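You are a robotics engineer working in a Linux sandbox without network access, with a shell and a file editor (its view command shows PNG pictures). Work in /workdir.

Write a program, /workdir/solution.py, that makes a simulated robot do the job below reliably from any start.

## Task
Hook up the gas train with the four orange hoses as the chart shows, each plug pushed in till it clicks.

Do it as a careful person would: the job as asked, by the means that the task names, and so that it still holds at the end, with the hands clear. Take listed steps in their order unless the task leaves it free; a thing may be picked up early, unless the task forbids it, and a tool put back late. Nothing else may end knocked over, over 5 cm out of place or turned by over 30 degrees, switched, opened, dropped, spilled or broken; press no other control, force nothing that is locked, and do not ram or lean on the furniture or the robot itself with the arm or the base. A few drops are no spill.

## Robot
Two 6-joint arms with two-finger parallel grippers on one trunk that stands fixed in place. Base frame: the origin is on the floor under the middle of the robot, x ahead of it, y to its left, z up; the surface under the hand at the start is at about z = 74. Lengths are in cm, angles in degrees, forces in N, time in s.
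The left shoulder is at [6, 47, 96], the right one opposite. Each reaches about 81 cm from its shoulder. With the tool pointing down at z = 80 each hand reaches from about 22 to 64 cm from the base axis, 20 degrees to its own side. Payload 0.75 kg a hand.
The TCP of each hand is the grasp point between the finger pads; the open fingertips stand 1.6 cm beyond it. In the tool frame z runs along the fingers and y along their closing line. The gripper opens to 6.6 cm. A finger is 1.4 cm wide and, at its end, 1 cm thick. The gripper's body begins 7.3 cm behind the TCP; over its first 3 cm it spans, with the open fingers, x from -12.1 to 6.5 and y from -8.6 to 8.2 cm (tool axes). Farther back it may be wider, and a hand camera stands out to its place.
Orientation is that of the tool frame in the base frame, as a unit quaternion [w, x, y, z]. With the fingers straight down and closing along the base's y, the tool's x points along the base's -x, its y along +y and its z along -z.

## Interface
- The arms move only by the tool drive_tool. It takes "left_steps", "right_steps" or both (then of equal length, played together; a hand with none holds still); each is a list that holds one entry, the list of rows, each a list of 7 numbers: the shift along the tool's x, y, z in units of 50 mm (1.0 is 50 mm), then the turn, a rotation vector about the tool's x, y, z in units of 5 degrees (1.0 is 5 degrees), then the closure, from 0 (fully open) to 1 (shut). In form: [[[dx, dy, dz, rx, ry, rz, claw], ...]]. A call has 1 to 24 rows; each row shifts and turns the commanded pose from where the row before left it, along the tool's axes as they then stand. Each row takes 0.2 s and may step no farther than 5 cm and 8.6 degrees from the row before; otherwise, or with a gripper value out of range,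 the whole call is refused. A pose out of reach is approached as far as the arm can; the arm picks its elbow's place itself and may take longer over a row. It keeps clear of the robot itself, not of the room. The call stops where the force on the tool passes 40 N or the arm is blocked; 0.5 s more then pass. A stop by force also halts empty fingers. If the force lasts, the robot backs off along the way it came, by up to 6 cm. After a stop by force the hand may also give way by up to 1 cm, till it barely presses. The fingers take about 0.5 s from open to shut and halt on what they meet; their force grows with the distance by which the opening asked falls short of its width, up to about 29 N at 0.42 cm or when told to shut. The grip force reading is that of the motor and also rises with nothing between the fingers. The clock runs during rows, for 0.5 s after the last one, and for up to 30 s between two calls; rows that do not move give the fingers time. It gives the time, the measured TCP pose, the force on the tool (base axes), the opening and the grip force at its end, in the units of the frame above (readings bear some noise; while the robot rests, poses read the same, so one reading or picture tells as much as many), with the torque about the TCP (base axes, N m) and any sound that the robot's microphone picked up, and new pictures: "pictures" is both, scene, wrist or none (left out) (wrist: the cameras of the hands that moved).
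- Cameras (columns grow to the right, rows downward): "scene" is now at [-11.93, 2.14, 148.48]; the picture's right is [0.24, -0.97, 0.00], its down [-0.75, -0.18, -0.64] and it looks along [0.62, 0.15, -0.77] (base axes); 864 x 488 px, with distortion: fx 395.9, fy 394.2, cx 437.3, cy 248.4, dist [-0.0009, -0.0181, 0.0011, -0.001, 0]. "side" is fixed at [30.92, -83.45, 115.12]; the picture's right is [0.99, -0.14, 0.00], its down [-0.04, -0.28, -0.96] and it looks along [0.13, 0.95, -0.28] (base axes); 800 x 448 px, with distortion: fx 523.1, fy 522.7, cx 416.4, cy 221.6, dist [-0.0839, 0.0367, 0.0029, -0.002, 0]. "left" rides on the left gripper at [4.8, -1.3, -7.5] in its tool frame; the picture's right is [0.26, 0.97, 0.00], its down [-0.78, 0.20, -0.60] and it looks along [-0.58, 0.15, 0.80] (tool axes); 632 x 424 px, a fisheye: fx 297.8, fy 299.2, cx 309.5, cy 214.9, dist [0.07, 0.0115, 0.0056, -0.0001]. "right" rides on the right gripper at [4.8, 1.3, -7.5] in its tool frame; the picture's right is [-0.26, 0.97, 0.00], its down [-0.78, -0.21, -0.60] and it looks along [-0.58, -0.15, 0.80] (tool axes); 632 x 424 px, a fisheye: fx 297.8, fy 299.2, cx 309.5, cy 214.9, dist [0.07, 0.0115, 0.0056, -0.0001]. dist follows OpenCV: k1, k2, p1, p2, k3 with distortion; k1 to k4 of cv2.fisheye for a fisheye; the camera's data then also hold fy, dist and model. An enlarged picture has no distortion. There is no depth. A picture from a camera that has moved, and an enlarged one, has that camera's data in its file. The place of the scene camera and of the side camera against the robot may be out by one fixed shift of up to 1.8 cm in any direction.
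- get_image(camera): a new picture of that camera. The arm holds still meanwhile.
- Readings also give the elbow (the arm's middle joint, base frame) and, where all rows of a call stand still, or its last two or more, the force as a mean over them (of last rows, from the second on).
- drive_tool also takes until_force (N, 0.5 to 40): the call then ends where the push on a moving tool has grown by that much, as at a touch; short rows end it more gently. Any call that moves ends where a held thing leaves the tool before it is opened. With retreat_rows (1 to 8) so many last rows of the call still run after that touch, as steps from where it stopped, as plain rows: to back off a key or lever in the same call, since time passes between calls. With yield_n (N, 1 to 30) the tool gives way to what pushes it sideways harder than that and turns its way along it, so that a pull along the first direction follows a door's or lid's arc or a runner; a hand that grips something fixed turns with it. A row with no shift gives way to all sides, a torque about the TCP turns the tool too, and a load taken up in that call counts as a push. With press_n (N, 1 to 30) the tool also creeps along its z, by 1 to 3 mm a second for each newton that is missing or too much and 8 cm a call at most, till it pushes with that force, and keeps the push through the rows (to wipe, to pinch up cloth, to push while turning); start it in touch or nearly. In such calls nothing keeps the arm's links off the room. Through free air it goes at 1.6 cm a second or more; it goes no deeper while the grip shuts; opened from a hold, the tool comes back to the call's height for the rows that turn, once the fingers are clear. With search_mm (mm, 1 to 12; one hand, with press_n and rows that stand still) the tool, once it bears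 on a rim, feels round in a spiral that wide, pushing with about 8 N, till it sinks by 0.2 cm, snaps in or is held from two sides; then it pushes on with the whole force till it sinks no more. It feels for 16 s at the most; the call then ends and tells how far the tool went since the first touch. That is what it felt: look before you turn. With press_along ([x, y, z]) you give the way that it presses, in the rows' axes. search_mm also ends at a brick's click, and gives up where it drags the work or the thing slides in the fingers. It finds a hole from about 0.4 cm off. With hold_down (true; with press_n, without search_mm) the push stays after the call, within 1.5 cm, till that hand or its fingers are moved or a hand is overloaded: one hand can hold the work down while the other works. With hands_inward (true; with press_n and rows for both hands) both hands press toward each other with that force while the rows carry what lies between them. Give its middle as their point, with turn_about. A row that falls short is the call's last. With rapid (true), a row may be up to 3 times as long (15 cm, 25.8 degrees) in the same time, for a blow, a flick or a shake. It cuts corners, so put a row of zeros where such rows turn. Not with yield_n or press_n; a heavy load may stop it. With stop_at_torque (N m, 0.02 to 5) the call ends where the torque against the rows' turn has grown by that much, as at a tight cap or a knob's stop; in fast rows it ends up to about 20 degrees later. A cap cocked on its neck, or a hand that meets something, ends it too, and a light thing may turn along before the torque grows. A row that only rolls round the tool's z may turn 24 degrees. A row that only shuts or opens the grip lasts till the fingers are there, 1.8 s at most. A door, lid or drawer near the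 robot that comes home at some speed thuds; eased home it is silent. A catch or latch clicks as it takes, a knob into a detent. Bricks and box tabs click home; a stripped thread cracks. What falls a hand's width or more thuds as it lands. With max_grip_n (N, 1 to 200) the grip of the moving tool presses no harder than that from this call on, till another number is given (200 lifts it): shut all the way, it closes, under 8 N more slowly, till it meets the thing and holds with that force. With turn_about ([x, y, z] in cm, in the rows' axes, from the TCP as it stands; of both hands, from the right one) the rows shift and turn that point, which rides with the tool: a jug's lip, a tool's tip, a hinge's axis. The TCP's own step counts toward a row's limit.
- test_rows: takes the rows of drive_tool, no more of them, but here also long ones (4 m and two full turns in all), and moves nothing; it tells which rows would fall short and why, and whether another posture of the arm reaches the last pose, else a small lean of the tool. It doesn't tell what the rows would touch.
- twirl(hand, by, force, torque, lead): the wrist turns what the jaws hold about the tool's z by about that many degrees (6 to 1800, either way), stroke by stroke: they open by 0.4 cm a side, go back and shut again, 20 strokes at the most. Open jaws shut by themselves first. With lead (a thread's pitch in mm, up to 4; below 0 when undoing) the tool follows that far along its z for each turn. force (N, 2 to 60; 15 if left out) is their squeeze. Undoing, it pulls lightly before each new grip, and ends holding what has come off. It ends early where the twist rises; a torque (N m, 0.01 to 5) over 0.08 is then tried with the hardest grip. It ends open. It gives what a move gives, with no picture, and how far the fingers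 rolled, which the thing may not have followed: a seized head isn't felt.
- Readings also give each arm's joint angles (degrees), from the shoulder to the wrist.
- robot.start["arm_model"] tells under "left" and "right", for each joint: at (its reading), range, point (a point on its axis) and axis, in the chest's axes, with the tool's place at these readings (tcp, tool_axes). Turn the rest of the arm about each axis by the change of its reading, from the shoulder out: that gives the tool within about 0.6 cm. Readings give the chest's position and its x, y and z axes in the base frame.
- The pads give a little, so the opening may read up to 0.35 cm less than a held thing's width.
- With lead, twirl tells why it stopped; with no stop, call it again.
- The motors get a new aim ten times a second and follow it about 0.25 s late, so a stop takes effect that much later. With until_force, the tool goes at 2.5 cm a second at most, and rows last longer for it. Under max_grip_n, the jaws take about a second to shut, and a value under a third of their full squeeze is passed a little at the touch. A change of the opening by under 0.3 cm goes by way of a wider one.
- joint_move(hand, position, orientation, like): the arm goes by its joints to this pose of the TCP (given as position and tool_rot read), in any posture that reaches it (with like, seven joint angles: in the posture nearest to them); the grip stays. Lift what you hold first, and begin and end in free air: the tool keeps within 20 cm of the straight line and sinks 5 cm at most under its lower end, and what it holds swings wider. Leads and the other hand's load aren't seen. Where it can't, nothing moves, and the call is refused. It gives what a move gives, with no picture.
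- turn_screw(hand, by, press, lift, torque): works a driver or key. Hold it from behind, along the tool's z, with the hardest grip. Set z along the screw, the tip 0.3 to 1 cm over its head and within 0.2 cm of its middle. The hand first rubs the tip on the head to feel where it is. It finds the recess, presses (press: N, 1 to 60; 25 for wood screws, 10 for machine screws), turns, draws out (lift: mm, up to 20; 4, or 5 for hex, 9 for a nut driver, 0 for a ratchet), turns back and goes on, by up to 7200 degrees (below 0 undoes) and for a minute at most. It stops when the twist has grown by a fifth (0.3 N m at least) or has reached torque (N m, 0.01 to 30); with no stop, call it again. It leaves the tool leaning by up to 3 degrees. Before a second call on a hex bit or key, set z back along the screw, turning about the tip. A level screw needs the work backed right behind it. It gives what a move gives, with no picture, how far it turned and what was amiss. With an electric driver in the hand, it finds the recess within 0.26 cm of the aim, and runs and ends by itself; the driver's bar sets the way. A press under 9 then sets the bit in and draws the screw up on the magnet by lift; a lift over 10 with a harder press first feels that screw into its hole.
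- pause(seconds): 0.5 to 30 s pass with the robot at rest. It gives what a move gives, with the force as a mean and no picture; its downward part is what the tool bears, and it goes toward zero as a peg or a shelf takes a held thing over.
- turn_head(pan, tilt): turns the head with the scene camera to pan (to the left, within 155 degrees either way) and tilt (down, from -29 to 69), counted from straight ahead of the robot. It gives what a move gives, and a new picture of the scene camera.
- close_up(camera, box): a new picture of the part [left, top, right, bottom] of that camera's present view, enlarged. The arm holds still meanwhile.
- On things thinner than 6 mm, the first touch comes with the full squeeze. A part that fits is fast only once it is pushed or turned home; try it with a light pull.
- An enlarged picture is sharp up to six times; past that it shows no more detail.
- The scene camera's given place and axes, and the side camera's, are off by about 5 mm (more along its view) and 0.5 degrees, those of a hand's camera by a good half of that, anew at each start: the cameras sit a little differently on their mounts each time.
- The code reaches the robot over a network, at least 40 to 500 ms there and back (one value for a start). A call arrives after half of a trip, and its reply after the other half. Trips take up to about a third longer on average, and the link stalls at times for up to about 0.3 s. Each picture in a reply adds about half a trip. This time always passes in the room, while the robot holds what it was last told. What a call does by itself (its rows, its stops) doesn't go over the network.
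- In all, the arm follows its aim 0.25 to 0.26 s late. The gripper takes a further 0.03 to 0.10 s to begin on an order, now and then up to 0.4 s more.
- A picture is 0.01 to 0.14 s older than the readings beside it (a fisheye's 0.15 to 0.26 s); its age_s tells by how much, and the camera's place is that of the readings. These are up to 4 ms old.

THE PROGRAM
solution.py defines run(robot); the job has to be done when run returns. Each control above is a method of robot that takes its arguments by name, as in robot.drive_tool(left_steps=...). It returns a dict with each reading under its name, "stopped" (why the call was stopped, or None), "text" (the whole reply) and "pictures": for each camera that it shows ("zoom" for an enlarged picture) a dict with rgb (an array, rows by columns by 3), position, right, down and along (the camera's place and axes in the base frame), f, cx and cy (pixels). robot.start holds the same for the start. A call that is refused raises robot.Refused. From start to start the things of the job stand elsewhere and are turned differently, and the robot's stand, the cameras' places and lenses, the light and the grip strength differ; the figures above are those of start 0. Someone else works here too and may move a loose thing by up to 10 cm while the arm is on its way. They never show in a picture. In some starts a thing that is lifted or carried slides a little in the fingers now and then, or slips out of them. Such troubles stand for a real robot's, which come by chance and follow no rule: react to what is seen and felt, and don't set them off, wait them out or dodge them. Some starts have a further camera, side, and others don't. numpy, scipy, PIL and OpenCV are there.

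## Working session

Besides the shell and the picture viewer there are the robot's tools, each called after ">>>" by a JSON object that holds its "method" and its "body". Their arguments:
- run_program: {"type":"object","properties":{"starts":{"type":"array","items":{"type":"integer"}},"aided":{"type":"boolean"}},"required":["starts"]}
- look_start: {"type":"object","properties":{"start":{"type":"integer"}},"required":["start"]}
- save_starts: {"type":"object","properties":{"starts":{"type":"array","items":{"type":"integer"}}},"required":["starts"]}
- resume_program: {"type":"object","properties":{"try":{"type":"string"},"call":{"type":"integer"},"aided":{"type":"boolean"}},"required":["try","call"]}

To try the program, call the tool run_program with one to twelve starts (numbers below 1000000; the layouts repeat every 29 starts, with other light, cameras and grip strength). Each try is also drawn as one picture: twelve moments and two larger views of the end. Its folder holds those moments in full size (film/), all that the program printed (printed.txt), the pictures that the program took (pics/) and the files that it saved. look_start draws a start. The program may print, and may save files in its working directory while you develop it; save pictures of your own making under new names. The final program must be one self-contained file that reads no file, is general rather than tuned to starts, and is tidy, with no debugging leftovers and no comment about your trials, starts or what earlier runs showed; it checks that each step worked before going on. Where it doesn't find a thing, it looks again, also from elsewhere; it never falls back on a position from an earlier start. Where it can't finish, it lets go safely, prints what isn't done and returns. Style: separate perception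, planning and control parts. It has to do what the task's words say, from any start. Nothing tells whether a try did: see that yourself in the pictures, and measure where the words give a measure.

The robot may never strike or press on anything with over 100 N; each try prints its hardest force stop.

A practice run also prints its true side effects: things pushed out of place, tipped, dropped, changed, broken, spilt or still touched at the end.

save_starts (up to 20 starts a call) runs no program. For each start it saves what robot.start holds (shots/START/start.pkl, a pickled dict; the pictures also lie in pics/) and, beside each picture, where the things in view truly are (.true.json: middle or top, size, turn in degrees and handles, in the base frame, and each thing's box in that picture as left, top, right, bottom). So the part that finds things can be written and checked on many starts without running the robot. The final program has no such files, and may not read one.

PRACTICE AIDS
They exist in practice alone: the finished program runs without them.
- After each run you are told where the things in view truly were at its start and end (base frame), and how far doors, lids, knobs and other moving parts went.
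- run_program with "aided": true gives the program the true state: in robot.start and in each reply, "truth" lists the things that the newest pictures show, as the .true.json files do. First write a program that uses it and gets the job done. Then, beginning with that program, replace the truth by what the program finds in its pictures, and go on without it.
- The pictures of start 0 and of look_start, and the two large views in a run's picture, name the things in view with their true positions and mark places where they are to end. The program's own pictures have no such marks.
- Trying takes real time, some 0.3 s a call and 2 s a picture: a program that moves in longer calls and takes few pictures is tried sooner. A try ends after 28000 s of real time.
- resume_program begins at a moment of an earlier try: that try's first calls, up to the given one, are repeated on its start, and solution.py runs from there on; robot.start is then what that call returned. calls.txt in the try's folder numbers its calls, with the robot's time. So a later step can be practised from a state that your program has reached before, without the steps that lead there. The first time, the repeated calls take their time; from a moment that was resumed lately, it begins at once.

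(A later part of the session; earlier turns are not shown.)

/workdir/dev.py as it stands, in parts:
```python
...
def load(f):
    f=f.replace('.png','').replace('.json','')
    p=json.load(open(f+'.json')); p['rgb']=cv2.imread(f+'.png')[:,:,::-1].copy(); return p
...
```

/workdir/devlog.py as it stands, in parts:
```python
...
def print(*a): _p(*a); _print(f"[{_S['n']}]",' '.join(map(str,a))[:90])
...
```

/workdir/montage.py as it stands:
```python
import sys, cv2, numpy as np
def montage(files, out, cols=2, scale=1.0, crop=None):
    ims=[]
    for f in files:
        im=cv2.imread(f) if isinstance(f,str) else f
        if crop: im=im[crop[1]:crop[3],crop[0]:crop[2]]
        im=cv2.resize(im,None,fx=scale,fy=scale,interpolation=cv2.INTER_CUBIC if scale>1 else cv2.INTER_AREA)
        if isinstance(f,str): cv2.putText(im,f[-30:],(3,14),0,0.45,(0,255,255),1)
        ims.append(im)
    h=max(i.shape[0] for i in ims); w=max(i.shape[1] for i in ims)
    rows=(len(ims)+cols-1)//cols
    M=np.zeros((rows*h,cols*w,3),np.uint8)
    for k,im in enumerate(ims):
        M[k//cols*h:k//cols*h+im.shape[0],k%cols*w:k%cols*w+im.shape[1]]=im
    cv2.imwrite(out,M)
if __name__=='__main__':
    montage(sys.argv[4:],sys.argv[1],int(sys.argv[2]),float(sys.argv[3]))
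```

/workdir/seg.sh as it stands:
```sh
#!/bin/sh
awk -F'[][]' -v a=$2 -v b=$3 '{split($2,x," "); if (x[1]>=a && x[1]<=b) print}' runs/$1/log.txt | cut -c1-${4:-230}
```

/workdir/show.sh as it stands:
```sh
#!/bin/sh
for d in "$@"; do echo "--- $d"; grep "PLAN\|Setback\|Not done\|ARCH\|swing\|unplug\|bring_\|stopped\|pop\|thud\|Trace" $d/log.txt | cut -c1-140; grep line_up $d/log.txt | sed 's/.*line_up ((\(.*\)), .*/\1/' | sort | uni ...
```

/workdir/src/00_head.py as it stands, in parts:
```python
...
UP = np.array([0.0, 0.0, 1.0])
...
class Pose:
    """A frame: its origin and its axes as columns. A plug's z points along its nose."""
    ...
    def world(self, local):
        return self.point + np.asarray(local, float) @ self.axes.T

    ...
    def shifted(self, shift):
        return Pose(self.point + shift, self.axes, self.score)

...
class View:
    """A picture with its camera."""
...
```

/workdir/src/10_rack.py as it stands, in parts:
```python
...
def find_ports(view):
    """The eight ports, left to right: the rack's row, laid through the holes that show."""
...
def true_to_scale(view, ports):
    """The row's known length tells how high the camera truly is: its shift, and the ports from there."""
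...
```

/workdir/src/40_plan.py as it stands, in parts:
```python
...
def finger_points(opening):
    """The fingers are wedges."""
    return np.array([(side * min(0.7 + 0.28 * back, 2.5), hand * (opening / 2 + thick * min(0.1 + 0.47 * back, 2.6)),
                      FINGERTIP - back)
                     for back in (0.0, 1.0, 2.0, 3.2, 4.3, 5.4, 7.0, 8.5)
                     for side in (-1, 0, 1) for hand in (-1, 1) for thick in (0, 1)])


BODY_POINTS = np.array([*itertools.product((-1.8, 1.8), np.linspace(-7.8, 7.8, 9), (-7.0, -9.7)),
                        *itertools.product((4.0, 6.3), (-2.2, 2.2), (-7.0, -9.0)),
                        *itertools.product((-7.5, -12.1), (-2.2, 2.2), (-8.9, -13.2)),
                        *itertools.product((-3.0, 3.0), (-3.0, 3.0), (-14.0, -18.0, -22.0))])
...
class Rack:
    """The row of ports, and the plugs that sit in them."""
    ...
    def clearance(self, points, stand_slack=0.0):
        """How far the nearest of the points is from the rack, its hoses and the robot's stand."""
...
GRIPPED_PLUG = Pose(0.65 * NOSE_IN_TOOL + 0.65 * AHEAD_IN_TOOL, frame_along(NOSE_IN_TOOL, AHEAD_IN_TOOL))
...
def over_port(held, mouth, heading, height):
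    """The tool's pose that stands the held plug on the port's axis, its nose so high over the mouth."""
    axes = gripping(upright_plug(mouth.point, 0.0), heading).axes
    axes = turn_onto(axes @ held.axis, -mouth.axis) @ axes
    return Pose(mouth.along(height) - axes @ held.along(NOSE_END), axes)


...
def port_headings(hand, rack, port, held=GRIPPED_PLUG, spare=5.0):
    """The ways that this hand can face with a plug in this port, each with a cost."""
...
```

>>> {"method": "run_program", "body": {"starts": [12,2,10,11], "aided": true}}

```text
start 12: the program ran to its end; ended at 1033 s after 534 calls; force stops 0; side effects: none; picture: runs/031_start12/film.png
truly, at the start (base frame, cm): orange hose middle [32.9, 8.3, 74.4]; hose plug middle [31.2, 23.7, 74.7], turned -174.0 degrees; hose plug middle [34.6, -7.1, 74.7], turned -174.0 degrees; orange hose middle [30.0, -2.0, 74.4]; hose plug middle [31.6, 13.4, 74.7], turned 174.0 degrees; hose plug middle [28.4, -17.4, 74.7], turned 174.0 degrees; orange hose middle [23.9, 3.8, 74.4]; hose plug middle [24.0, 19.3, 74.7], turned 180.0 degrees; hose plug middle [23.8, -11.7, 74.7], turned 180.0 degrees; orange hose middle [20.4, -4.5, 74.4]; hose plug middle [22.4, 10.9, 74.7], turned 173.0 degrees; hose plug middle [18.5, -19.8, 74.7], turned 173.0 degrees; ampoule case middle [28.5, 42.0, 74.9], turned -10.0 degrees
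truly, at the end (base frame, cm): orange hose middle [42.4, 14.9, 98.7]; hose plug middle [42.4, 21.0, 90.8], turned 21.0 degrees; hose plug middle [42.5, 8.0, 90.8], turned 87.0 degrees; orange hose middle [42.7, -8.9, 98.9]; hose plug middle [42.6, -3.9, 91.0], turned -62.0 degrees; hose plug middle [42.5, -12.1, 91.0], turned 4.0 degrees; orange hose middle [42.1, -19.7, 98.8]; hose plug middle [42.4, -16.0, 90.8], turned 68.0 degrees; hose plug middle [42.5, -25.0, 90.8], turned 120.0 degrees; orange hose middle [42.2, 5.6, 98.8]; hose plug middle [42.5, 12.0, 90.8], turned -86.0 degrees; hose plug middle [42.4, 0.0, 90.9], turned 42.0 degrees; ampoule case middle [28.5, 42.0, 74.9], turned -10.0 degrees; brown mailer right inner wall middle [29.8, 51.3, 74.1], turned to 0.0 degrees (shut 90.0, open 0.0); brown mailer right wall top middle [29.8, 54.5, 74.1], turned to 0.0 degrees (shut 90.0, open 0.0); brown mailer right outer wall middle [29.8, 57.7, 74.1], turned to -0.0 degrees (shut 90.0, open 0.0)
truly, parts that move: brown mailer right inner wall turns from 90 (shut) to 0 (open) degrees: 0 at the start, 0 to 0 on the way, 0 at the end; brown mailer right wall top turns from 90 (shut) to 0 (open) degrees: 0 at the start, 0 to 0 on the way, 0 at the end; brown mailer right outer wall turns from 90 (shut) to 0 (open) degrees: -0 at the start, -0 to -0 on the way, -0 at the end
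[293] Setback: a pose was out of reach
[295] Setback: a pose was out of reach
[307] Setback: a pose was out of reach
[309] Setback: a pose was out of reach
[321] Setback: a pose was out of reach
[323] Setback: a pose was out of reach
[335] Setback: a pose was out of reach
[337] Setback: a pose was out of reach
[349] Setback: a pose was out of reach
[351] Setback: a pose was out of reach
[417] Setback: a hose had to be moved first

start 2: the program ran to its end; ended at 770 s after 373 calls; force stops 0; side effects: none; picture: runs/031_start2/film.png
truly, at the start (base frame, cm): orange hose middle [35.3, -11.6, 74.7]; hose plug middle [37.3, 3.8, 74.8], turned 175.0 degrees; hose plug middle [32.8, -26.9, 74.8], turned 170.0 degrees; orange hose middle [30.0, -3.1, 74.9]; hose plug middle [31.3, 12.3, 74.8], turned 177.0 degrees; hose plug middle [27.3, -18.3, 74.8], turned 162.0 degrees; orange hose middle [34.6, -21.3, 74.4]; hose plug middle [28.8, -6.9, 74.7], turned -157.0 degrees; hose plug middle [40.2, -35.8, 74.7], turned -159.0 degrees; orange hose middle [28.1, -14.2, 74.4]; hose plug middle [25.8, 1.1, 74.7], turned -171.0 degrees; hose plug middle [30.5, -29.5, 74.7], turned -171.0 degrees; ampoule case middle [33.5, 37.0, 74.9], turned -10.0 degrees
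truly, at the end (base frame, cm): orange hose middle [47.0, -12.1, 98.9]; hose plug middle [47.4, -9.0, 90.8], turned 49.0 degrees; hose plug middle [47.5, -17.0, 90.8], turned 122.0 degrees; orange hose middle [47.9, 9.6, 98.7]; hose plug middle [47.5, 16.0, 90.8], turned 57.0 degrees; hose plug middle [47.5, 3.0, 90.9], turned 18.0 degrees; orange hose middle [47.3, -24.8, 98.9]; hose plug middle [47.5, -21.0, 90.8], turned 28.0 degrees; hose plug middle [47.6, -30.0, 90.8], turned 107.0 degrees; orange hose middle [46.6, 0.9, 98.7]; hose plug middle [47.5, 7.0, 90.8], turned -111.0 degrees; hose plug middle [47.4, -5.0, 90.8], turned -16.0 degrees; ampoule case middle [33.5, 37.0, 74.9], turned -10.0 degrees; brown mailer right inner wall middle [34.8, 46.3, 74.1], turned to 0.0 degrees (shut 90.0, open 0.0); brown mailer right wall top middle [34.8, 49.5, 74.1], turned to 0.0 degrees (shut 90.0, open 0.0); brown mailer right front ear middle [26.6, 53.6, 74.1], turned to -0.0 degrees (shut 90.0, open 0.0)
truly, parts that move: brown mailer right inner wall turns from 90 (shut) to 0 (open) degrees: 0 at the start, 0 to 0 on the way, 0 at the end; brown mailer right wall top turns from 90 (shut) to 0 (open) degrees: 0 at the start, 0 to 0 on the way, 0 at the end; brown mailer right front ear turns from 90 (shut) to 0 (open) degrees: -0 at the start, -0 to -0 on the way, -0 at the end; brown mailer right outer wall turns from 90 (shut) to 0 (open) degrees: -0 at the start, -0 to -0 on the way, -0 at the end

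start 10: the program ran to its end; ended at 1434 s after 732 calls; force stops 1, the hardest at 40 N; side effects: none; picture: runs/031_start10/film.png
truly, at the start (base frame, cm): orange hose middle [39.7, 17.9, 74.4]; hose plug middle [40.1, 33.4, 74.7], turned 179.0 degrees; hose plug middle [39.4, 2.4, 74.7], turned 179.0 degrees; orange hose middle [34.9, 14.9, 74.4]; hose plug middle [34.2, 30.4, 74.7], turned -178.0 degrees; hose plug middle [35.6, -0.6, 74.7], turned -178.0 degrees; orange hose middle [37.0, 8.1, 74.4]; hose plug middle [36.0, 23.6, 74.7], turned -176.0 degrees; hose plug middle [37.9, -7.4, 74.7], turned -176.0 degrees; orange hose middle [23.5, 7.3, 74.4]; hose plug middle [23.9, 22.8, 74.7], turned 179.0 degrees; hose plug middle [23.1, -8.2, 74.7], turned 179.0 degrees
truly, at the end (base frame, cm): orange hose middle [28.5, -3.1, 74.8]; hose plug middle [29.6, -18.6, 74.7], turned -177.0 degrees; hose plug middle [28.2, 12.4, 74.7], turned -179.0 degrees; orange hose middle [47.3, 16.3, 98.8]; hose plug middle [47.6, 22.0, 90.8], turned 65.0 degrees; hose plug middle [47.5, 10.0, 90.8], turned -33.0 degrees; orange hose middle [46.9, 23.7, 98.6]; hose plug middle [47.5, 31.0, 90.9], turned 45.0 degrees; hose plug middle [47.5, 18.0, 90.8], turned -104.0 degrees; orange hose middle [47.6, -11.5, 98.9]; hose plug middle [47.5, -6.0, 90.8], turned -111.0 degrees; hose plug middle [47.5, -15.1, 90.8], turned 14.0 degrees; ampoule case middle [33.5, 52.0, 74.9], turned -10.0 degrees; pressure plate middle [45.0, -51.0, 75.1], turned -90.0 degrees; brown mailer right inner wall middle [34.8, 61.3, 74.1], turned to 0.0 degrees (shut 90.0, open 0.0); brown mailer right wall top middle [34.8, 64.5, 74.1], turned to 0.0 degrees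 (shut 90.0, open 0.0)
truly, parts that move: brown mailer right inner wall turns from 90 (shut) to 0 (open) degrees: 0 at the start, 0 to 0 on the way, 0 at the end; brown mailer right wall top turns from 90 (shut) to 0 (open) degrees: 0 at the start, 0 to 0 on the way, 0 at the end; brown mailer right outer wall turns from 90 (shut) to 0 (open) degrees: -0 at the start, -0 to -0 on the way, -0 at the end; brown mailer right front ear turns from 90 (shut) to 0 (open) degrees: -0 at the start, -0 to -0 on the way, -0 at the end
[77] Setback: stopped in row 4 (left hand): the force on the tool passed its limit at 40 N (the
[164] Setback: stopped in row 3 (right hand): the held thing left the tool; the commanded pose i
[235] Setback: the hanging plug was not found
[402] Setback: a hose had to be moved first
[429] Setback: a hose had to be moved first
[454] Setback: a hose had to be moved first
[479] Setback: a hose had to be moved first
[503] Setback: a hose had to be moved first
[527] Setback: a hose had to be moved first
[551] Setback: a hose had to be moved first
[576] Setback: a hose had to be moved first
[601] Setback: a hose had to be moved first
[626] Setback: a hose had to be moved first
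[651] Setback: a hose had to be moved first
[675] Setback: a hose had to be moved first
[700] Setback: a hose had to be moved first
[725] Setback: a hose had to be moved first
[732] Not done: the white port of the washer is not joined to the red port of the dryer.

start 11: the program ran to its end; ended at 769 s after 383 calls; force stops 0; side effects: none; picture: runs/031_start11/film.png
truly, at the start (base frame, cm): orange hose middle [44.9, 7.1, 74.4]; hose plug middle [44.7, 22.6, 74.7], turned -179.0 degrees; hose plug middle [45.2, -8.4, 74.7], turned -179.0 degrees; orange hose middle [40.8, -1.0, 74.4]; hose plug middle [40.0, 14.5, 74.7], turned -177.0 degrees; hose plug middle [41.6, -16.4, 74.7], turned -177.0 degrees; orange hose middle [36.0, 10.6, 74.4]; hose plug middle [35.5, 26.1, 74.7], turned -178.0 degrees; hose plug middle [36.5, -4.9, 74.7], turned -178.0 degrees; orange hose middle [30.4, 3.6, 74.4]; hose plug middle [32.9, 18.9, 74.7], turned 171.0 degrees; hose plug middle [28.1, -11.7, 74.7], turned 171.0 degrees; ampoule case middle [38.5, 47.0, 74.9], turned -10.0 degrees
truly, at the end (base frame, cm): orange hose middle [51.6, 18.9, 98.6]; hose plug middle [52.5, 26.0, 90.8], turned 59.0 degrees; hose plug middle [52.5, 13.0, 90.8], turned -98.0 degrees; orange hose middle [52.2, -15.4, 99.0]; hose plug middle [52.5, -11.0, 90.8], turned 73.0 degrees; hose plug middle [52.5, -20.0, 90.8], turned 1.0 degrees; orange hose middle [52.1, 10.4, 98.9]; hose plug middle [52.5, 17.0, 90.9], turned 52.0 degrees; hose plug middle [52.4, 5.0, 90.9], turned -87.0 degrees; orange hose middle [52.3, -3.6, 99.0]; hose plug middle [52.6, 1.0, 90.9], turned -97.0 degrees; hose plug middle [52.4, -7.0, 90.8], turned -41.0 degrees; ampoule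 case middle [38.5, 47.0, 74.9], turned -10.0 degrees; brown mailer right inner wall middle [39.8, 56.3, 74.1], turned to 0.0 degrees (shut 90.0, open 0.0); brown mailer right wall top middle [39.8, 59.5, 74.1], turned to 0.0 degrees (shut 90.0, open 0.0); brown mailer right front ear middle [31.6, 63.6, 74.1], turned to -0.0 degrees (shut 90.0, open 0.0)
truly, parts that move: brown mailer right inner wall turns from 90 (shut) to 0 (open) degrees: 0 at the start, 0 to 0 on the way, 0 at the end; brown mailer right wall top turns from 90 (shut) to 0 (open) degrees: 0 at the start, 0 to 0 on the way, 0 at the end; brown mailer right front ear turns from 90 (shut) to 0 (open) degrees: -0 at the start, -0 to -0 on the way, -0 at the end
```

```bash
cd /workdir; ./show.sh runs/031_start10 | head -24;  ./show.sh runs/031_start12 runs/031_start2 runs/031_start11
```

```text
--- runs/031_start10
[  3     5s] PLAN (6, 7) left heading -20 arch -132.0 pinch [22.92 -4.03 74.37] long 25.5 hd 83 tip 0 lean 20 open 2.8 cpu 5.0
[ 77   148s]     l [44.77 -6.69 91.41] F[-4  7  0] w2.67 q[ 66  45  69 -76  42  96] ['stopped in row 4 (left hand): the force on the tool pa
[ 77   148s] Setback: stopped in row 4 (left hand): the force on the tool passed its limit at 40 N (the readings are from after the stop); t
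[ 83   158s] ARCH -99
[ 83   158s] == swing_forward [6, -99]
[101   200s] ARCH -129
[148   282s] PLAN (4, 5) left heading -15 arch -132.0 pinch [37.37  6.82 74.37] long 25.5 hd 100 tip 15 lean -26 open 2.3 cpu 2.1
[164   308s]     r [39.85  5.07 76.07] F[-2 -2  2] w0.0 q[ 60  52  71 -20  30 -29] ['stopped in row 3 (right hand): the held thing left the 
[164   308s] Setback: stopped in row 3 (right hand): the held thing left the tool; the commanded pose is now the measured one
[171   320s] PLAN (1, 3) right heading 25 arch 132.0 pinch [31.82 18.53 74.37] long 17.5 hd -91 tip 0 lean 0 open 1.9 cpu 3.4
[224   427s] ARCH 117
[235   451s] Setback: the hanging plug was not found
[241   463s] ARCH 117
[273   526s] PLAN (0, 2) left heading 5 arch -120.0 pinch [34.43  0.83 74.37] long 21.5 hd 100 tip 0 lean 0 open 2.8 cpu 2.9
[333   644s] ARCH -108
[333   644s] == swing_forward [0, -108]
[352   683s] ARCH -120
[402   777s] Setback: a hose had to be moved first
[429   840s] Setback: a hose had to be moved first
[454   890s] Setback: a hose had to be moved first
[479   938s] Setback: a hose had to be moved first
[503   985s] Setback: a hose had to be moved first
[527  1033s] Setback: a hose had to be moved first
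--- runs/031_start12
[  3     5s] PLAN (4, 5) left heading -20 arch -132.0 pinch [ 28.85 -10.84  74.37] long 22.5 hd 79 tip 0 lean 0 open 2.8 cpu 2.4
[ 63   116s] ARCH -156
[ 63   116s] == swing_forward [4, -156]
[ 83   162s] ARCH -123
[119   228s] PLAN (0, 2) right heading 20 arch 132.0 pinch [32.07 18.67 74.37] long 24.5 hd -76 tip 0 lean 8 open 2.8 cpu 1.9
[175   330s] ARCH 162
[175   330s] == swing_forward [2, 162]
[195   370s] ARCH 135
[228   432s] PLAN (6, 7) right heading 5 arch 130.0 pinch [24.3  15.03 74.37] long 25.5 hd -84 tip 0 lean -13 open 1.9 cpu 1.4
[287   540s] ARCH 147
[293   556s] Setback: a pose was out of reach
[295   558s] Setback: a pose was out of reach
[301   568s] ARCH 147
[307   585s] Setback: a pose was out of reach
[309   587s] Setback: a pose was out of reach
[315   597s] ARCH 147
[321   613s] Setback: a pose was out of reach
[323   615s] Setback: a pose was out of reach
[329   625s] ARCH 147
[335   641s] Setback: a pose was out of reach
[337   644s] Setback: a pose was out of reach
[343   653s] ARCH 147
[349   669s] Setback: a pose was out of reach
[351   671s] Setback: a pose was out of reach
[357   681s] ARCH 147
[417   797s] Setback: a hose had to be moved first
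[426   818s] PLAN (1, 3) left heading -15 arch -132.0 pinch [29.87 -9.88 74.37] long 22.5 hd 86 tip 0 lean 0 open 2.8 cpu 1.5
[482   926s] ARCH -150
[482   926s] == swing_forward [1, -150]
[499   964s] ARCH -126
      8 0.22, 0.0;
--- runs/031_start2
[  3     5s] PLAN (0, 2) right heading 20 arch 132.0 pinch [31.05  7.92 74.37] long 23.5 hd -97 tip 0 lean 0 open 2.8 cpu 2.6
[ 58   121s] ARCH 126
[ 92   190s] PLAN (1, 3) left heading -15 arch -132.0 pinch [ 29.04 -22.18  74.37] long 23.5 hd 94 tip 0 lean 0 open 2.5 cpu 1.8
[154   316s] ARCH -153
[189   388s] PLAN (4, 5) right heading 10 arch 132.0 pinch [36.15  0.8  74.37] long 24.5 hd -90 tip 0 lean 8 open 2.8 cpu 1.3
[247   509s] ARCH 156
[280   578s] PLAN (6, 7) right heading -5 arch 120.0 pinch [29.7  -9.03 74.37] long 25.5 hd -60 tip 15 lean -8 open 2.8 cpu 1.1
[339   700s] ARCH 150
      8 0.22, 0.0;      1 0.44, 0.0;
--- runs/031_start11
[  3     5s] PLAN (4, 5) left heading -15 arch -132.0 pinch [29.3  -6.27 74.37] long 23.5 hd 75 tip 0 lean 0 open 2.8 cpu 2.7
[ 63   123s] ARCH -159
[ 99   195s] PLAN (1, 3) left heading -5 arch -130.0 pinch [34.33  0.64 74.37] long 23.5 hd 103 tip 0 lean 0 open 2.8 cpu 1.7
[159   309s] ARCH -117
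[193   376s] PLAN (6, 7) right heading 0 arch 125.0 pinch [38.18  8.33 74.37] long 23.5 hd -95 tip 0 lean 0 open 2.8 cpu 3.5
[244   478s] ARCH 120
[286   570s] PLAN (0, 2) left heading 5 arch -120.0 pinch [43.41 -4.33 74.37] long 25.5 hd 105 tip 0 lean -20 open 2.8 cpu 1.4
[345   688s] ARCH -114
      8 0.22, 0.0;
```

```bash
cd /workdir; ./seg.sh 031_start10 62 80 200; echo; ./seg.sh 031_start10 224 236 200; echo; ./seg.sh 031_start10 383 406 200
```

```text
[ 62   128s]     l [46.45 -7.42 92.81] F[-4  6  2] w1.38 q[ 64  47  65 -76  42  94] 
[ 63   130s]     l [46.47 -7.42 92.68] F[-3  4  5] w1.38 q[ 64  47  65 -76  41  94] 
[ 64   131s]     l [46.47 -7.43 92.48] F[-3  6  8] w1.38 q[ 64  47  65 -76  42  94] 
[ 65   132s]     l [46.48 -7.44 92.45] F[-2  5  8] w1.38 q[ 64  47  64 -76  42  94] 
[ 66   133s]     l [46.47 -7.42 92.42] F[-3  5 12] w1.38 q[ 64  47  64 -76  42  94] 
[ 67   134s]     l [46.47 -7.44 92.33] F[-3  6 14] w1.38 q[ 64  47  64 -76  42  94] 
[ 68   135s]     l [46.47 -7.44 92.29] F[ 0  0 16] w1.38 q[ 64  47  64 -76  42  94] 
[ 69   136s]     l [46.49 -7.45 92.23] F[-2  2 19] w1.38 q[ 64  47  64 -75  42  94] 
[ 70   137s]     l [46.48 -7.43 92.19] F[-1  1 19] w1.38 q[ 64  47  64 -75  42  94] 
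[ 71   138s]     l [46.5  -7.44 92.16] F[ 0  1 22] w1.38 q[ 64  47  64 -75  42  94] 
[ 72   139s]     l [46.49 -7.43 91.99] F[ 0  1 22] w1.38 q[ 64  47  64 -75  41  94] 
[ 73   140s]     l [46.48 -7.41 91.88] F[-1  0 24] w1.38 q[ 64  48  64 -75  41  94] ['heard: snap']
[ 74   142s]     l [46.46 -7.41 91.8 ] F[-2  2 28] w1.38 q[ 64  48  64 -75  41  94] 
[ 75   145s]     l [46.41 -7.36 91.76] F[-6  7  3] w1.38 q[ 64  48  64 -74  42  93] 
[ 76   146s]     l [46.43 -7.45 91.81] F[-3  5  2] w2.67 q[ 64  48  64 -74  41  93] 
[ 77   148s]     l [44.77 -6.69 91.41] F[-4  7  0] w2.67 q[ 66  45  69 -76  42  96] ['stopped in row 4 (left hand): the force on the tool passed its limit at 40 N (the readings are from after the stop
[ 77   148s] Setback: stopped in row 4 (left hand): the force on the tool passed its limit at 40 N (the readings are from after the stop); the commanded pose is now the measured one
[ 77   148s] == recover [1]
[ 78   149s]     l [45.03 -6.69 91.36] F[-4  6  1] w2.67 q[ 65  45  69 -76  42  96] 
[ 79   151s]     l [39.42 -4.69 93.46] F[ 3 -7 -2] w2.67 q[ 70  36  81 -77  46 101] 
[ 80   156s]     l [ 28.6   42.97 103.6 ] F[ 3 -2  0] w2.67 q[  9 -25 119   1  86   9] 

[224   427s] OPEN [0, 1, 2, 4, 5]
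[224   427s] == finish_link [3, 1]
[224   427s] ARCH 117
[224   427s] == spot_hanging_plug [-5]
[225   433s]     l [27.13 24.33 89.07] F[-1  0  3] w6.61 q[ 78   3 141 -70  57 119] 
[226   435s]     l [28.11 23.19 87.26] F[-2  3  2] w6.61 q[ 76   8 139 -74  55 121] 
[227   435s] PlugFinder find [41.7  22.83 80.76] [-0.12  0.35 -0.93] s0.69 d[ 3.77 -2.42 -0.86] true [42.6, 25.5, 80.8] yaw 61.0 tilt 21
[228   438s]     l [27.79 25.99 88.63] F[-1 -4 -3] w6.61 q[ 75   2 145 -73  55 120] 
[229   438s] PlugFinder find [41.48 22.82 80.83] [-0.11  0.35 -0.93] s0.72 d[ 3.54 -2.43 -0.79] true [42.6, 25.5, 80.8] yaw 61.0 tilt 21
[230   443s]     l [27.39 19.91 87.18] F[0 4 2] w6.61 q[ 79  13 133 -70  58 120] 
[231   443s] PlugFinder find [41.7  22.75 80.89] [-0.1   0.35 -0.93] s0.71 d[ 3.77 -2.5  -0.73] true [42.6, 25.5, 80.8] yaw 61.0 tilt 21
[232   447s]     l [25.47 23.74 85.76] F[ 1 -5 -3] w6.61 q[ 82  11 141 -71  57 127] 
[233   447s] PlugFinder find [41.69 22.69 80.56] [-0.35  0.35 -0.87] s0.71 d[ 3.75 -2.56 -1.06] true [42.6, 25.5, 80.8] yaw 61.0 tilt 21
[234   451s]     l [28.69 22.34 89.92] F[ 0  0 -4] w6.61 q[ 75   5 136 -69  57 113] 
[235   451s] PlugFinder find [41.73 22.92 81.03] [-0.09  0.35 -0.93] s0.73 d[ 3.79 -2.33 -0.59] true [42.6, 25.5, 80.8] yaw 61.0 tilt 21
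[235   451s] Setback: the hanging plug was not found
[235   451s] == recover [1]
[236   455s]     l [28.78 22.33 90.  ] F[ 0  0 -4] w6.61 q[ 75   5 136 -69  57 113] 

[383   746s]     l [ 28.07  42.8  103.59] F[ 4 -2  2] w2.65 q[ 11 -25 119   0  86  11] 
[385   748s] OPEN [4, 5]
[385   748s] == begin_link []
[385   748s] find_hoses [([[38.0, 33.7], [40.1, 3.2]], 0.07), ([[41.3, 9.5]], 1.0)]
[385   748s] == pinch_hose []
[386   758s]     l [37.51  2.83 91.07] F[-5  7 -1] w2.77 q[ 57  39  60  -7  79 152] 
[387   759s]     l [37.98  2.66 89.03] F[0 0 2] w2.77 q[ 57  41  61  -7  75 152] 
[388   759s] shift_from (array([ 2.69, -1.1 ,  0.  ]), [array([42.78,  2.09])])
[389   763s]     l [38.94 12.77 84.02] F[-2 -1  1] w2.77 q[ 49  30  91  -8  55 147] 
[390   763s] snap_to_hose [ 0.22  0.01 -0.  ]
[391   765s]     l [39.66 12.94 78.72] F[-3  2  2] w2.77 q[ 48  36  91  -8  48 147] 
[392   765s] snap_to_hose [-0.24 -0.01  0.  ]
[393   767s]     l [39.9  12.63 77.47] F[-3  2  3] w2.77 q[ 48  38  91  -9  46 147] 
[394   767s] snap_to_hose [-0.06 -0.    0.  ]
[394   767s] == touch_bench []
[395   768s]     l [40.01 12.55 76.72] F[ 0 -2  2] w2.77 q[ 48  38  92  -9  44 148] 
[396   770s]     l [39.85 12.64 76.29] F[ 0 -2  3] w2.77 q[ 48  39  92  -9  44 148] 
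[397   771s]     l [39.79 12.74 75.84] F[-3  1  7] w2.77 q[ 48  39  92  -9  43 148] 
[398   772s]     l [39.8  12.74 75.84] F[-7  4 12] w2.78 q[ 48  39  92  -9  43 148] 
[399   773s]     l [39.8  12.74 75.84] F[-4  0 10] w2.78 q[ 48  39  92  -9  43 148] 
[400   774s]     l [39.8  12.73 75.84] F[ 0 -1 10] w2.78 q[ 48  39  92  -9  43 148] 
[401   775s]     l [39.46 12.67 75.72] F[-3  0  9] w0.53 q[ 48  39  92  -9  43 148] 
[402   777s]     l [39.09 13.29 78.84] F[ 5 -5 -4] w0.53 q[ 48  35  93  -9  48 148] 
[402   777s] Setback: a hose had to be moved first
[402   777s] == recover [1]
[403   779s]     l [38.84 13.61 80.49] F[ 0 -1 -5] w0.53 q[ 48  33  93  -8  50 147] 
[404   784s]     l [24.31 12.64 90.89] F[-1  1 -3] w0.53 q[ 65  10 107  -7  59 148] 
[405   790s]     l [26.35  6.69 93.94] F[-4  4  0] w0.53 q[60 12 99  9 54 38] 
[406   796s]     l [28.95  3.03 96.71] F[-3  4 -1] w0.53 q[ 56  14  94  20  51 -39] 
```

```bash
cd /workdir; ./seg.sh 031_start12 287 297 250; echo; ./seg.sh 031_start12 357 364 200; echo; ./seg.sh 031_start12 393 426 200
```

```text
[287   540s] OPEN [1, 3, 6]
[287   540s] == finish_link [7, 6]
[287   540s] ARCH 147
[287   540s] == spot_hanging_plug [-45]
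[288   546s]     r [22.94 -8.31 91.28] F[-1  1  1] w6.57 q[ 81  35  78 -33  97 130] 
[289   547s]     r [24.34 -8.27 89.6 ] F[-1 -2  2] w6.57 q[ 80  36  78 -34  95 130] 
[290   547s] PlugFinder find [ 29.09 -16.44  79.86] [-0.29  0.21 -0.93] s0.68 d[-0.03 -0.73 -1.76] true [28.9, -16.1, 80.0] yaw -3.0 tilt 20
[290   547s] == take_plug [-45]
[291   552s]     r [ 26.46 -13.15  82.77] F[0 0 1] w4.97 q[ 80  44  90 -45  91 144] 
[292   552s] PlugFinder find [ 28.74 -16.35  80.04] [-0.19  0.08 -0.98] s0.60 d[-0.35  0.09  0.19] true [28.9, -16.1, 80.0] yaw -3.0 tilt 20
[293   556s]     r [ 26.56 -13.73  82.16] F[-1  2  0] w4.97 q[ 80  44  92 -46  89 145] ["right hand out of reach, approached as far as the arm can: row 3 (row 3: the arm would meet the robot's body; short by 1.2 cm and 0.0 degrees)"]
[293   556s] Setback: a pose was out of reach
[293   556s] == recover [1]
[294   557s]     r [ 26.57 -13.75  82.15] F[-1  2  1] w4.97 q[ 80  44  92 -46  89 145] 
[295   558s]     r [ 24.52 -11.91  83.94] F[-1 -7  2] w4.97 q[ 82  44  87 -44  94 143] ["right hand out of reach, approached as far as the arm can: row 3 (row 3: the arm would meet the robot's body; short by 2.2 cm and 0.0 degrees)"]
[295   558s] Setback: a pose was out of reach
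[295   558s] == recover [2]
[296   560s]     r [ 24.51 -11.89  83.95] F[ 0 -6  1] w4.97 q[ 82  44  87 -44  94 143] 
[297   561s]     r [20.41 -7.73 90.41] F[ 0 -9  1] w4.97 q[ 88  43  74 -42 108 136] 

[357   681s] OPEN [1, 3, 6]
[357   681s] == finish_link [7, 6]
[357   681s] ARCH 147
[357   681s] == spot_hanging_plug [-45]
[358   686s]     r [22.9  -8.62 90.41] F[0 1 3] w6.59 q[ 81  36  79 -33  97 130] 
[359   688s]     r [24.38 -8.59 88.68] F[-1 -1  1] w6.59 q[ 79  37  79 -34  94 130] 
[360   688s] PlugFinder find [ 29.08 -16.58  79.79] [-0.3   0.22 -0.93] s0.69 d[-0.03 -0.87 -1.83] true [28.9, -16.1, 80.0] yaw -2.0 tilt 20
[360   688s] == take_plug [-45]
[361   693s]     r [ 26.24 -13.5   82.87] F[1 2 2] w4.98 q[ 80  43  91 -45  90 144] 
[362   693s] PlugFinder find [ 28.71 -16.4   80.13] [-0.3   0.23 -0.93] s0.58 d[-0.38  0.18  0.34] true [28.9, -16.1, 80.0] yaw -2.0 tilt 20
[363   698s]     r [ 28.14 -16.15  80.25] F[ 1  6 -2] w4.98 q[ 72  35 101 -36  71 136] 
[364   698s] PlugFinder find [ 28.75 -16.63  79.97] [-0.29  0.21 -0.93] s0.59 d[ 0.05 -0.23 -0.16] true [28.9, -16.1, 80.0] yaw -2.0 tilt 20

[393   754s]     r [ 41.7  -15.69  91.62] F[1 1 1] w2.65 q[ 56  14 121 -94  38 124] 
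[394   756s]     r [ 36.37 -16.61  95.16] F[ 2  3 -3] w2.65 q[ 64   4 127 -83  44 118] 
[395   761s]     r [ 27.71 -42.9  103.11] F[ 0  1 -2] w2.65 q[ 11 -25 120   0  87  11] 
[397   762s] OPEN [1, 3]
[397   762s] == begin_link []
[397   762s] find_hoses [([[22.7, 10.7]], 0.12)]
[397   762s] == survey_by_hand []
[398   767s]     l [ 32.25   8.24 103.07] F[-7  9 -5] w6.6 q[ 50  32  51  16 109  53] 
[399   768s]     l [ 32.25   8.21 103.1 ] F[-7  8 -4] w6.6 q[ 50  32  51  16 109  53] 
[400   768s] find_hoses [([[22.2, 11.6]], 0.11)]
[401   773s]     l [ 27.95  42.88 103.84] F[ 4 -2  2] w6.6 q[  9 -26 119   1  87  10] 
[401   773s] == pinch_hose []
[402   782s]     l [28.85 10.43 91.06] F[-6  6 -1] w2.8 q[ 50  32  76  16  92 -52] 
[403   782s]     l [29.1  10.41 91.01] F[-4  6  0] w2.8 q[ 50  32  76  16  92 -52] 
[404   784s]     l [28.78 10.55 89.19] F[1 0 3] w2.8 q[ 50  32  79  16  88 -53] 
[405   784s] shift_from (array([-0.21, -0.13,  0.  ]), [array([21.95, 11.43])])
[406   786s]     l [25.42  7.12 83.32] F[ 1 -1  2] w2.8 q[ 56  39  79  19  81 -51] 
[407   786s] snap_to_hose [ 0.11 -0.02  0.  ]
[408   788s]     l [23.39  7.51 78.99] F[ 2 -1  2] w2.8 q[ 58  42  84  20  74 -52] 
[409   788s] snap_to_hose [ 0.11 -0.02  0.  ]
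[410   790s]     l [22.87  7.67 77.45] F[0 0 2] w2.8 q[ 58  43  86  20  71 -52] 
[411   790s] snap_to_hose [ 0.04 -0.01  0.  ]
[411   790s] == touch_bench []
[412   791s]     l [22.53  7.74 76.78] F[ 0 -1  1] w2.8 q[ 58  43  86  20  70 -52] 
[413   792s]     l [22.43  7.8  76.63] F[ 4 -2  9] w2.76 q[ 58  43  87  20  69 -53] 
[414   793s]     l [22.43  7.8  76.62] F[ 3 -5  6] w2.76 q[ 58  43  87  20  69 -53] 
[415   794s]     l [22.43  7.8  76.62] F[ 2 -2  9] w2.7 q[ 58  43  87  20  69 -53] 
[416   796s]     l [22.36  7.82 76.38] F[ 2 -1  3] w0.54 q[ 59  43  87  20  69 -53] 
[417   797s]     l [23.38  8.08 78.86] F[-1  0 -4] w0.54 q[ 57  42  84  19  76 -52] 
[417   797s] Setback: a hose had to be moved first
[417   797s] == recover [1]
[418   799s]     l [23.42  8.08 80.85] F[ 0  0 -4] w0.54 q[ 57  40  83  19  78 -51] 
[419   803s]     l [29.38  2.41 97.3 ] F[ 4 -5 -1] w0.53 q[ 56  15  92  21  50 -45] 
[420   808s]     l [29.7  11.63 77.79] F[1 0 2] w0.52 q[ 52  27 114  20  28 -55] 
[421   809s]     l [29.75 11.73 77.69] F[ 0 -1  3] w2.72 q[ 52  27 114  20  28 -56] 
[422   810s]     l [29.39 13.68 83.62] F[ 3 -4 -2] w2.72 q[ 50  17 115  16  37 -52] 
[423   816s]     l [ 27.99  42.82 103.69] F[ 4 -1  2] w2.72 q[ 10 -26 120   1  86   9] 
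[424   816s]     l [ 27.82  43.07 103.65] F[-1  0  0] w2.72 q[ 10 -26 120   0  87  10] 
[426   818s] OPEN [1, 3]
[426   818s] == begin_link []
[426   818s] find_hoses [([[29.6, -16.4], [30.2, 14.4]], 0.06)]
[426   818s] PLAN (1, 3) left heading -15 arch -132.0 pinch [29.87 -9.88 74.37] long 22.5 hd 86 tip 0 lean 0 open 2.8 cpu 1.5
[426   818s] == pinch_hose []
```

```bash
cd /workdir; grep "find_hoses\|OPEN" runs/031_start10/log.txt | cut -c1-220 | sed -n '1,3p;9,22p'; cat > t_x.py <<'EOF'
from dev import *
d='runs/031_start10'
v=View(load(sorted(glob.glob(d+'/pics/*_zoom.png'))[0])); sh,P=true_to_scale(v,find_ports(v)); print(sh,P[[0,7]])
rack=Rack(P+[-.9,0,0]); rack.plugged={0,1,2,3,6,7}
for hand,port in (('left',4),('right',5),('left',5),('right',4)):
    print(hand,port,port_headings(hand,rack,port))
    for h in range(-40,41,10):
        s=over_port(GRIPPED_PLUG,Pose(rack.ports[port],np.eye(3)),h,-1.2).shifted(1.5*UP)
        print(h,round(rack.clearance(s.world(finger_points(2.7))),2),round(rack.clearance(s.world(BODY_POINTS)),2),end=' | ')
    print()
EOF
python3 t_x.py; ./seg.sh 031_start10 36 62 200
```

```text
[  3     5s] OPEN [0, 1, 2, 3, 4, 5, 6, 7]
[  3     5s] find_hoses [([[35.4, -0.2], [33.8, 30.4]], 0.04), ([[23.5, 22.8], [22.9, -7.8]], 0.04), ([[39.7, 33.4], [39.1, 2.9]], 0.09), ([[37.7, -7.0], [35.7, 23.6]], 0.74), ([[43.0, 23.5]], 1.0)]
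[ 83   158s] OPEN [0, 1, 2, 3, 4, 5, 7]
[224   427s] OPEN [0, 1, 2, 4, 5]
[241   463s] OPEN [0, 1, 2, 4, 5]
[273   526s] OPEN [0, 2, 4, 5]
[273   526s] find_hoses [([[34.2, 23.6], [36.0, -7.0]], 0.04), ([[38.0, 33.7], [39.9, 3.2]], 0.05)]
[333   644s] OPEN [2, 4, 5]
[352   683s] OPEN [2, 4, 5]
[385   748s] OPEN [4, 5]
[385   748s] find_hoses [([[38.0, 33.7], [40.1, 3.2]], 0.07), ([[41.3, 9.5]], 1.0)]
[414   812s] OPEN [4, 5]
[414   812s] find_hoses [([[26.7, 23.7], [28.6, -7.0]], 0.04)]
[438   860s] OPEN [4, 5]
[438   860s] find_hoses [([[22.7, 12.3], [28.0, -17.9]], 0.04)]
[463   910s] OPEN [4, 5]
[463   910s] find_hoses [([[26.4, 13.2], [27.7, -17.5]], 0.04)]
[-0.   -0.   -0.86] [[ 47.16  31.25  89.6 ]
 [ 47.42 -14.75  89.6 ]]
left 4 [(np.float64(3.1555946487133277), -10), (np.float64(2.218829150848927), -5), (np.float64(1.1860860423100914), 0), (np.float64(0.6379734913133395), 5), (np.float64(0.12567869473744553), 10), (0.0, 15), (0.0, 20), (np.float64(0.3135763352209982), 25), (np.float64(0.9239812594509308), 30), (np.float64(2.0009750376969038), 35)]
-40 -0.64 0.46 | -30 -0.65 1.67 | -20 -0.19 2.93 | -10 0.21 4.2 | 0 0.7 4.89 | 10 0.97 4.63 | 20 1.19 3.02 | 30 1.31 1.73 | 40 1.29 0.54 | 
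right 5 [(np.float64(2.1482344809082434), -25), (np.float64(1.3375407908108106), -20), (np.float64(0.6772012712399539), -15), (np.float64(0.1600680889195769), -10), (np.float64(0.5795879954090828), -5), (np.float64(1.050142788442614), 0), (np.float64(2.0912777203118247), 5), (np.float64(3.043919095591503), 10)]
-40 1.29 0.46 | -30 1.31 1.67 | -20 1.2 2.93 | -10 0.99 4.53 | 0 0.74 4.94 | 10 0.24 4.24 | 20 -0.15 3.57 | 30 -0.65 2.65 | 40 -0.59 1.41 | 
left 5 [(np.float64(2.777904120102597), -35), (np.float64(1.8404349268768214), -30), (np.float64(0.8946413943592427), -25), (0.0, -20), (0.0, -15), (np.float64(0.05213502623415822), -10), (np.float64(0.5795879954090828), -5), (np.float64(1.2428064782360104), 0), (np.float64(2.8327997623025993), 5), (np.float64(4.4328001365590834), 10)]
-40 1.29 0.46 | -30 1.31 1.67 | -20 1.2 2.93 | -10 0.99 4.53 | 0 0.74 4.94 | 10 0.24 4.24 | 20 -0.15 3.57 | 30 -0.65 2.65 | 40 -0.59 1.41 | 
right 4 [(np.float64(5.2810638989983865), -5), (np.float64(3.154444329987429), 0), (np.float64(1.9025165063286338), 5), (np.float64(0.8258260201525585), 10), (np.float64(0.23012657545740942), 15), (0.0, 20), (np.float64(0.3198307922539989), 25), (np.float64(1.3165768033004301), 30), (np.float64(2.3090425951756743), 35), (np.float64(5.1545330032886625), 40)]
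-40 -0.64 0.46 | -30 -0.65 1.67 | -20 -0.19 2.93 | -10 0.21 4.2 | 0 0.7 4.89 | 10 0.97 4.63 | 20 1.19 3.02 | 30 1.31 1.73 | 40 1.29 0.54 | 
[ 36    82s]     l [42.77 -4.2  95.74] F[-4  5  1] w1.39 q[ 66  35  78 -70  41  91] 
[ 37    83s]     l [43.53 -4.49 95.  ] F[-4  6  0] w1.39 q[ 65  36  77 -72  40  93] 
[ 38    83s] PlugFinder locate [43.41 -4.7  94.54] [-0.12  0.06 -0.99] s0.66 d[-0.66 -0.01  0.01] true [44.8, -3.2, 94.0] yaw -79.0 tilt 9
[ 38    83s] PortFinder locate [45.57 -7.44 90.39] [-0.02 -0.01  1.  ] s0.65 d[-1.79 -1.68  0.79] 
[ 38    83s] sight nose(ahead,left,up) [-3.06  1.83  1.78] tilt [-3. -0.] held [-0.69  0.24 -0.19] [-3. -0.]
[ 39    88s]     l [45.39 -6.82 95.05] F[-4  7  0] w1.39 q[ 65  43  67 -73  42  92] 
[ 40    88s] PlugFinder locate [45.3  -7.03 94.61] [-0.04  0.04 -1.  ] s0.64 d[0.   0.01 0.03] true [46.7, -5.5, 94.0] yaw -78.0 tilt 5
[ 40    88s] PortFinder locate [45.77 -7.39 90.46] [-0.02 -0.02  1.  ] s0.56 d[0.2  0.05 0.07] 
[ 40    88s] sight nose(ahead,left,up) [-0.45  0.29  1.78] tilt [-1. -0.] held [-0.69  0.23 -0.2 ] [-4. -1.]
[ 41    92s]     l [45.61 -7.33 94.19] F[-1  5  1] w1.39 q[ 65  44  67 -77  41  94] 
[ 42    94s]     l [45.57 -7.5  94.54] F[-1  1  2] w1.39 q[ 65  44  67 -77  41  95] 
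[ 43    94s] PlugFinder locate [45.56 -7.66 94.04] [-0.04  0.03 -1.  ] s0.64 d[ 0.06  0.06 -0.05] true [47.0, -6.1, 93.5] yaw -79.0 tilt 3
[ 43    94s] PortFinder locate [45.74 -7.39 90.3 ] [-0.02 -0.02  1.  ] s0.52 d[ 0.06  0.02 -0.12] 
[ 43    94s] sight nose(ahead,left,up) [-0.01 -0.27  1.29] tilt [ 0. -0.] held [-0.68  0.21 -0.18] [-5. -0.]
[ 44    97s]     l [45.87 -7.19 93.28] F[-4  8  1] w1.38 q[ 65  45  67 -77  41  94] 
[ 45    97s] PlugFinder locate [45.81 -7.36 92.78] [-0.1   0.06 -0.99] s0.56 d[-0.    0.02 -0.03] true [47.2, -5.8, 92.2] yaw -77.0 tilt 8
[ 45    97s] PortFinder locate None 
[ 45    97s] sight nose(ahead,left,up) [0.05 0.13 0.01] tilt [-2.  0.] held [-0.69  0.2  -0.18] [-6. -0.]
[ 46   102s]     l [45.68 -7.28 93.49] F[-4  6  1] w1.38 q[ 65  45  67 -77  41  94] 
[ 47   102s] PlugFinder locate [45.63 -7.37 93.02] [-0.07  0.02 -1.  ] s0.58 d[0.01 0.1  0.01] true [47.1, -5.9, 92.5] yaw -77.0 tilt 8
[ 47   102s] PortFinder locate [45.72 -7.39 90.28] [-0.01 -0.02  1.  ] s0.52 d[ 0.03  0.01 -0.11] 
[ 47   102s] sight nose(ahead,left,up) [-0.13 -0.01  0.26] tilt [-2. -0.] held [-0.69  0.18 -0.18] [-7. -0.]
[ 48   106s]     l [46.14 -7.28 93.76] F[-2  6  2] w1.38 q[ 64  45  66 -77  41  94] 
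[ 49   106s] PlugFinder locate [46.02 -7.46 93.13] [-0.01  0.03 -1.  ] s0.60 d[-0.07 -0.01 -0.16] true [47.5, -5.9, 92.6] yaw -77.0 tilt 8
[ 49   106s] PortFinder locate [45.76 -7.37 90.13] [-0.01 -0.02  1.  ] s0.54 d[ 0.06  0.03 -0.23] 
[ 49   106s] sight nose(ahead,left,up) [0.3  0.11 0.54] tilt [-2. -1.] held [-0.71  0.19 -0.14] [-7. -0.]
[ 50   109s]     l [45.97 -7.44 93.52] F[-3  4  1] w1.38 q[ 65  45  66 -77  41  94] 
[ 51   109s] PlugFinder locate [45.83 -7.58 93.03] [-0.    0.03 -1.  ] s0.59 d[-0.07  0.02  0.03] true [47.3, -6.1, 92.5] yaw -77.0 tilt 8
[ 51   109s] PortFinder locate [45.76 -7.39 90.28] [-0.01 -0.02  1.  ] s0.53 d[ 0.04 -0.   -0.03] 
[ 51   109s] sight nose(ahead,left,up) [ 0.17 -0.08  0.32] tilt [-2. -0.] held [-0.73  0.19 -0.15] [-7. -0.]
[ 51   109s] line_up ((0.22, 0.0), np.float64(0.3185633626182233))
[ 51   109s] == push_home [np.float64(0.3185633626182233)]
[ 52   112s]     l [46.05 -7.41 93.02] F[-3  6  2] w1.38 q[ 65  46  66 -76  42  94] 
[ 53   113s]     l [46.08 -7.45 92.99] F[-3  4  5] w1.38 q[ 65  46  66 -77  41  94] 
[ 54   114s]     l [46.1  -7.44 92.98] F[0 1 8] w1.38 q[ 65  46  66 -77  42  94] 
[ 55   116s]     l [46.12 -7.4  92.99] F[ 1 -1  0] w1.38 q[ 65  46  66 -76  42  93] 
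[ 56   118s]     l [45.98 -7.41 94.02] F[-2  2  2] w1.38 q[ 65  45  66 -76  42  94] 
[ 57   118s] PlugFinder locate [45.77 -7.51 93.55] [-0.16  0.03 -0.99] s0.58 d[-0.13  0.06  0.04] true [47.3, -6.1, 93.0] yaw -77.0 tilt 8
[ 57   118s] PortFinder locate [45.75 -7.41 90.32] [-0.02 -0.02  1.  ] s0.55 d[ 0.02 -0.02  0.02] 
[ 57   118s] sight nose(ahead,left,up) [ 0.08 -0.05  0.82] tilt [-3. -1.] held [-0.76  0.19 -0.16] [-8.  0.]
[ 58   122s]     l [46.23 -7.42 93.72] F[-3  6  0] w1.38 q[ 64  46  65 -76  42  94] 
[ 59   122s] PlugFinder locate [46.15 -7.54 93.2 ] [-0.11  0.02 -0.99] s0.59 d[ 0.04  0.03 -0.02] true [47.6, -6.1, 92.6] yaw -77.0 tilt 8
[ 59   122s] PortFinder locate [45.71 -7.37 90.23] [-0.02 -0.02  1.  ] s0.53 d[-0.02  0.03 -0.07] 
[ 59   122s] sight nose(ahead,left,up) [ 0.3  -0.01  0.53] tilt [-4. -1.] held [-0.75  0.18 -0.16] [-9.  0.]
[ 60   125s]     l [46.42 -7.47 93.8 ] F[-2  4  1] w1.38 q[ 64  46  65 -77  42  94] 
[ 61   125s] PlugFinder locate [46.36 -7.62 93.32] [-0.09  0.04 -1.  ] s0.59 d[ 0.04 -0.    0.03] true [47.8, -6.1, 92.8] yaw -77.0 tilt 7
[ 61   125s] PortFinder locate [45.77 -7.35 90.27] [-0.02 -0.02  1.  ] s0.55 d[ 0.04  0.04 -0.02] 
[ 61   125s] sight nose(ahead,left,up) [0.5  0.   0.62] tilt [-4. -1.] held [-0.74  0.17 -0.16] [-9.  0.]
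[ 61   125s] line_up ((0.44, 0.0), np.float64(0.6227869310029908))
[ 61   125s] == push_home [np.float64(0.6227869310029908)]
[ 62   128s]     l [46.45 -7.42 92.81] F[-4  6  2] w1.38 q[ 64  47  65 -76  42  94] 
```

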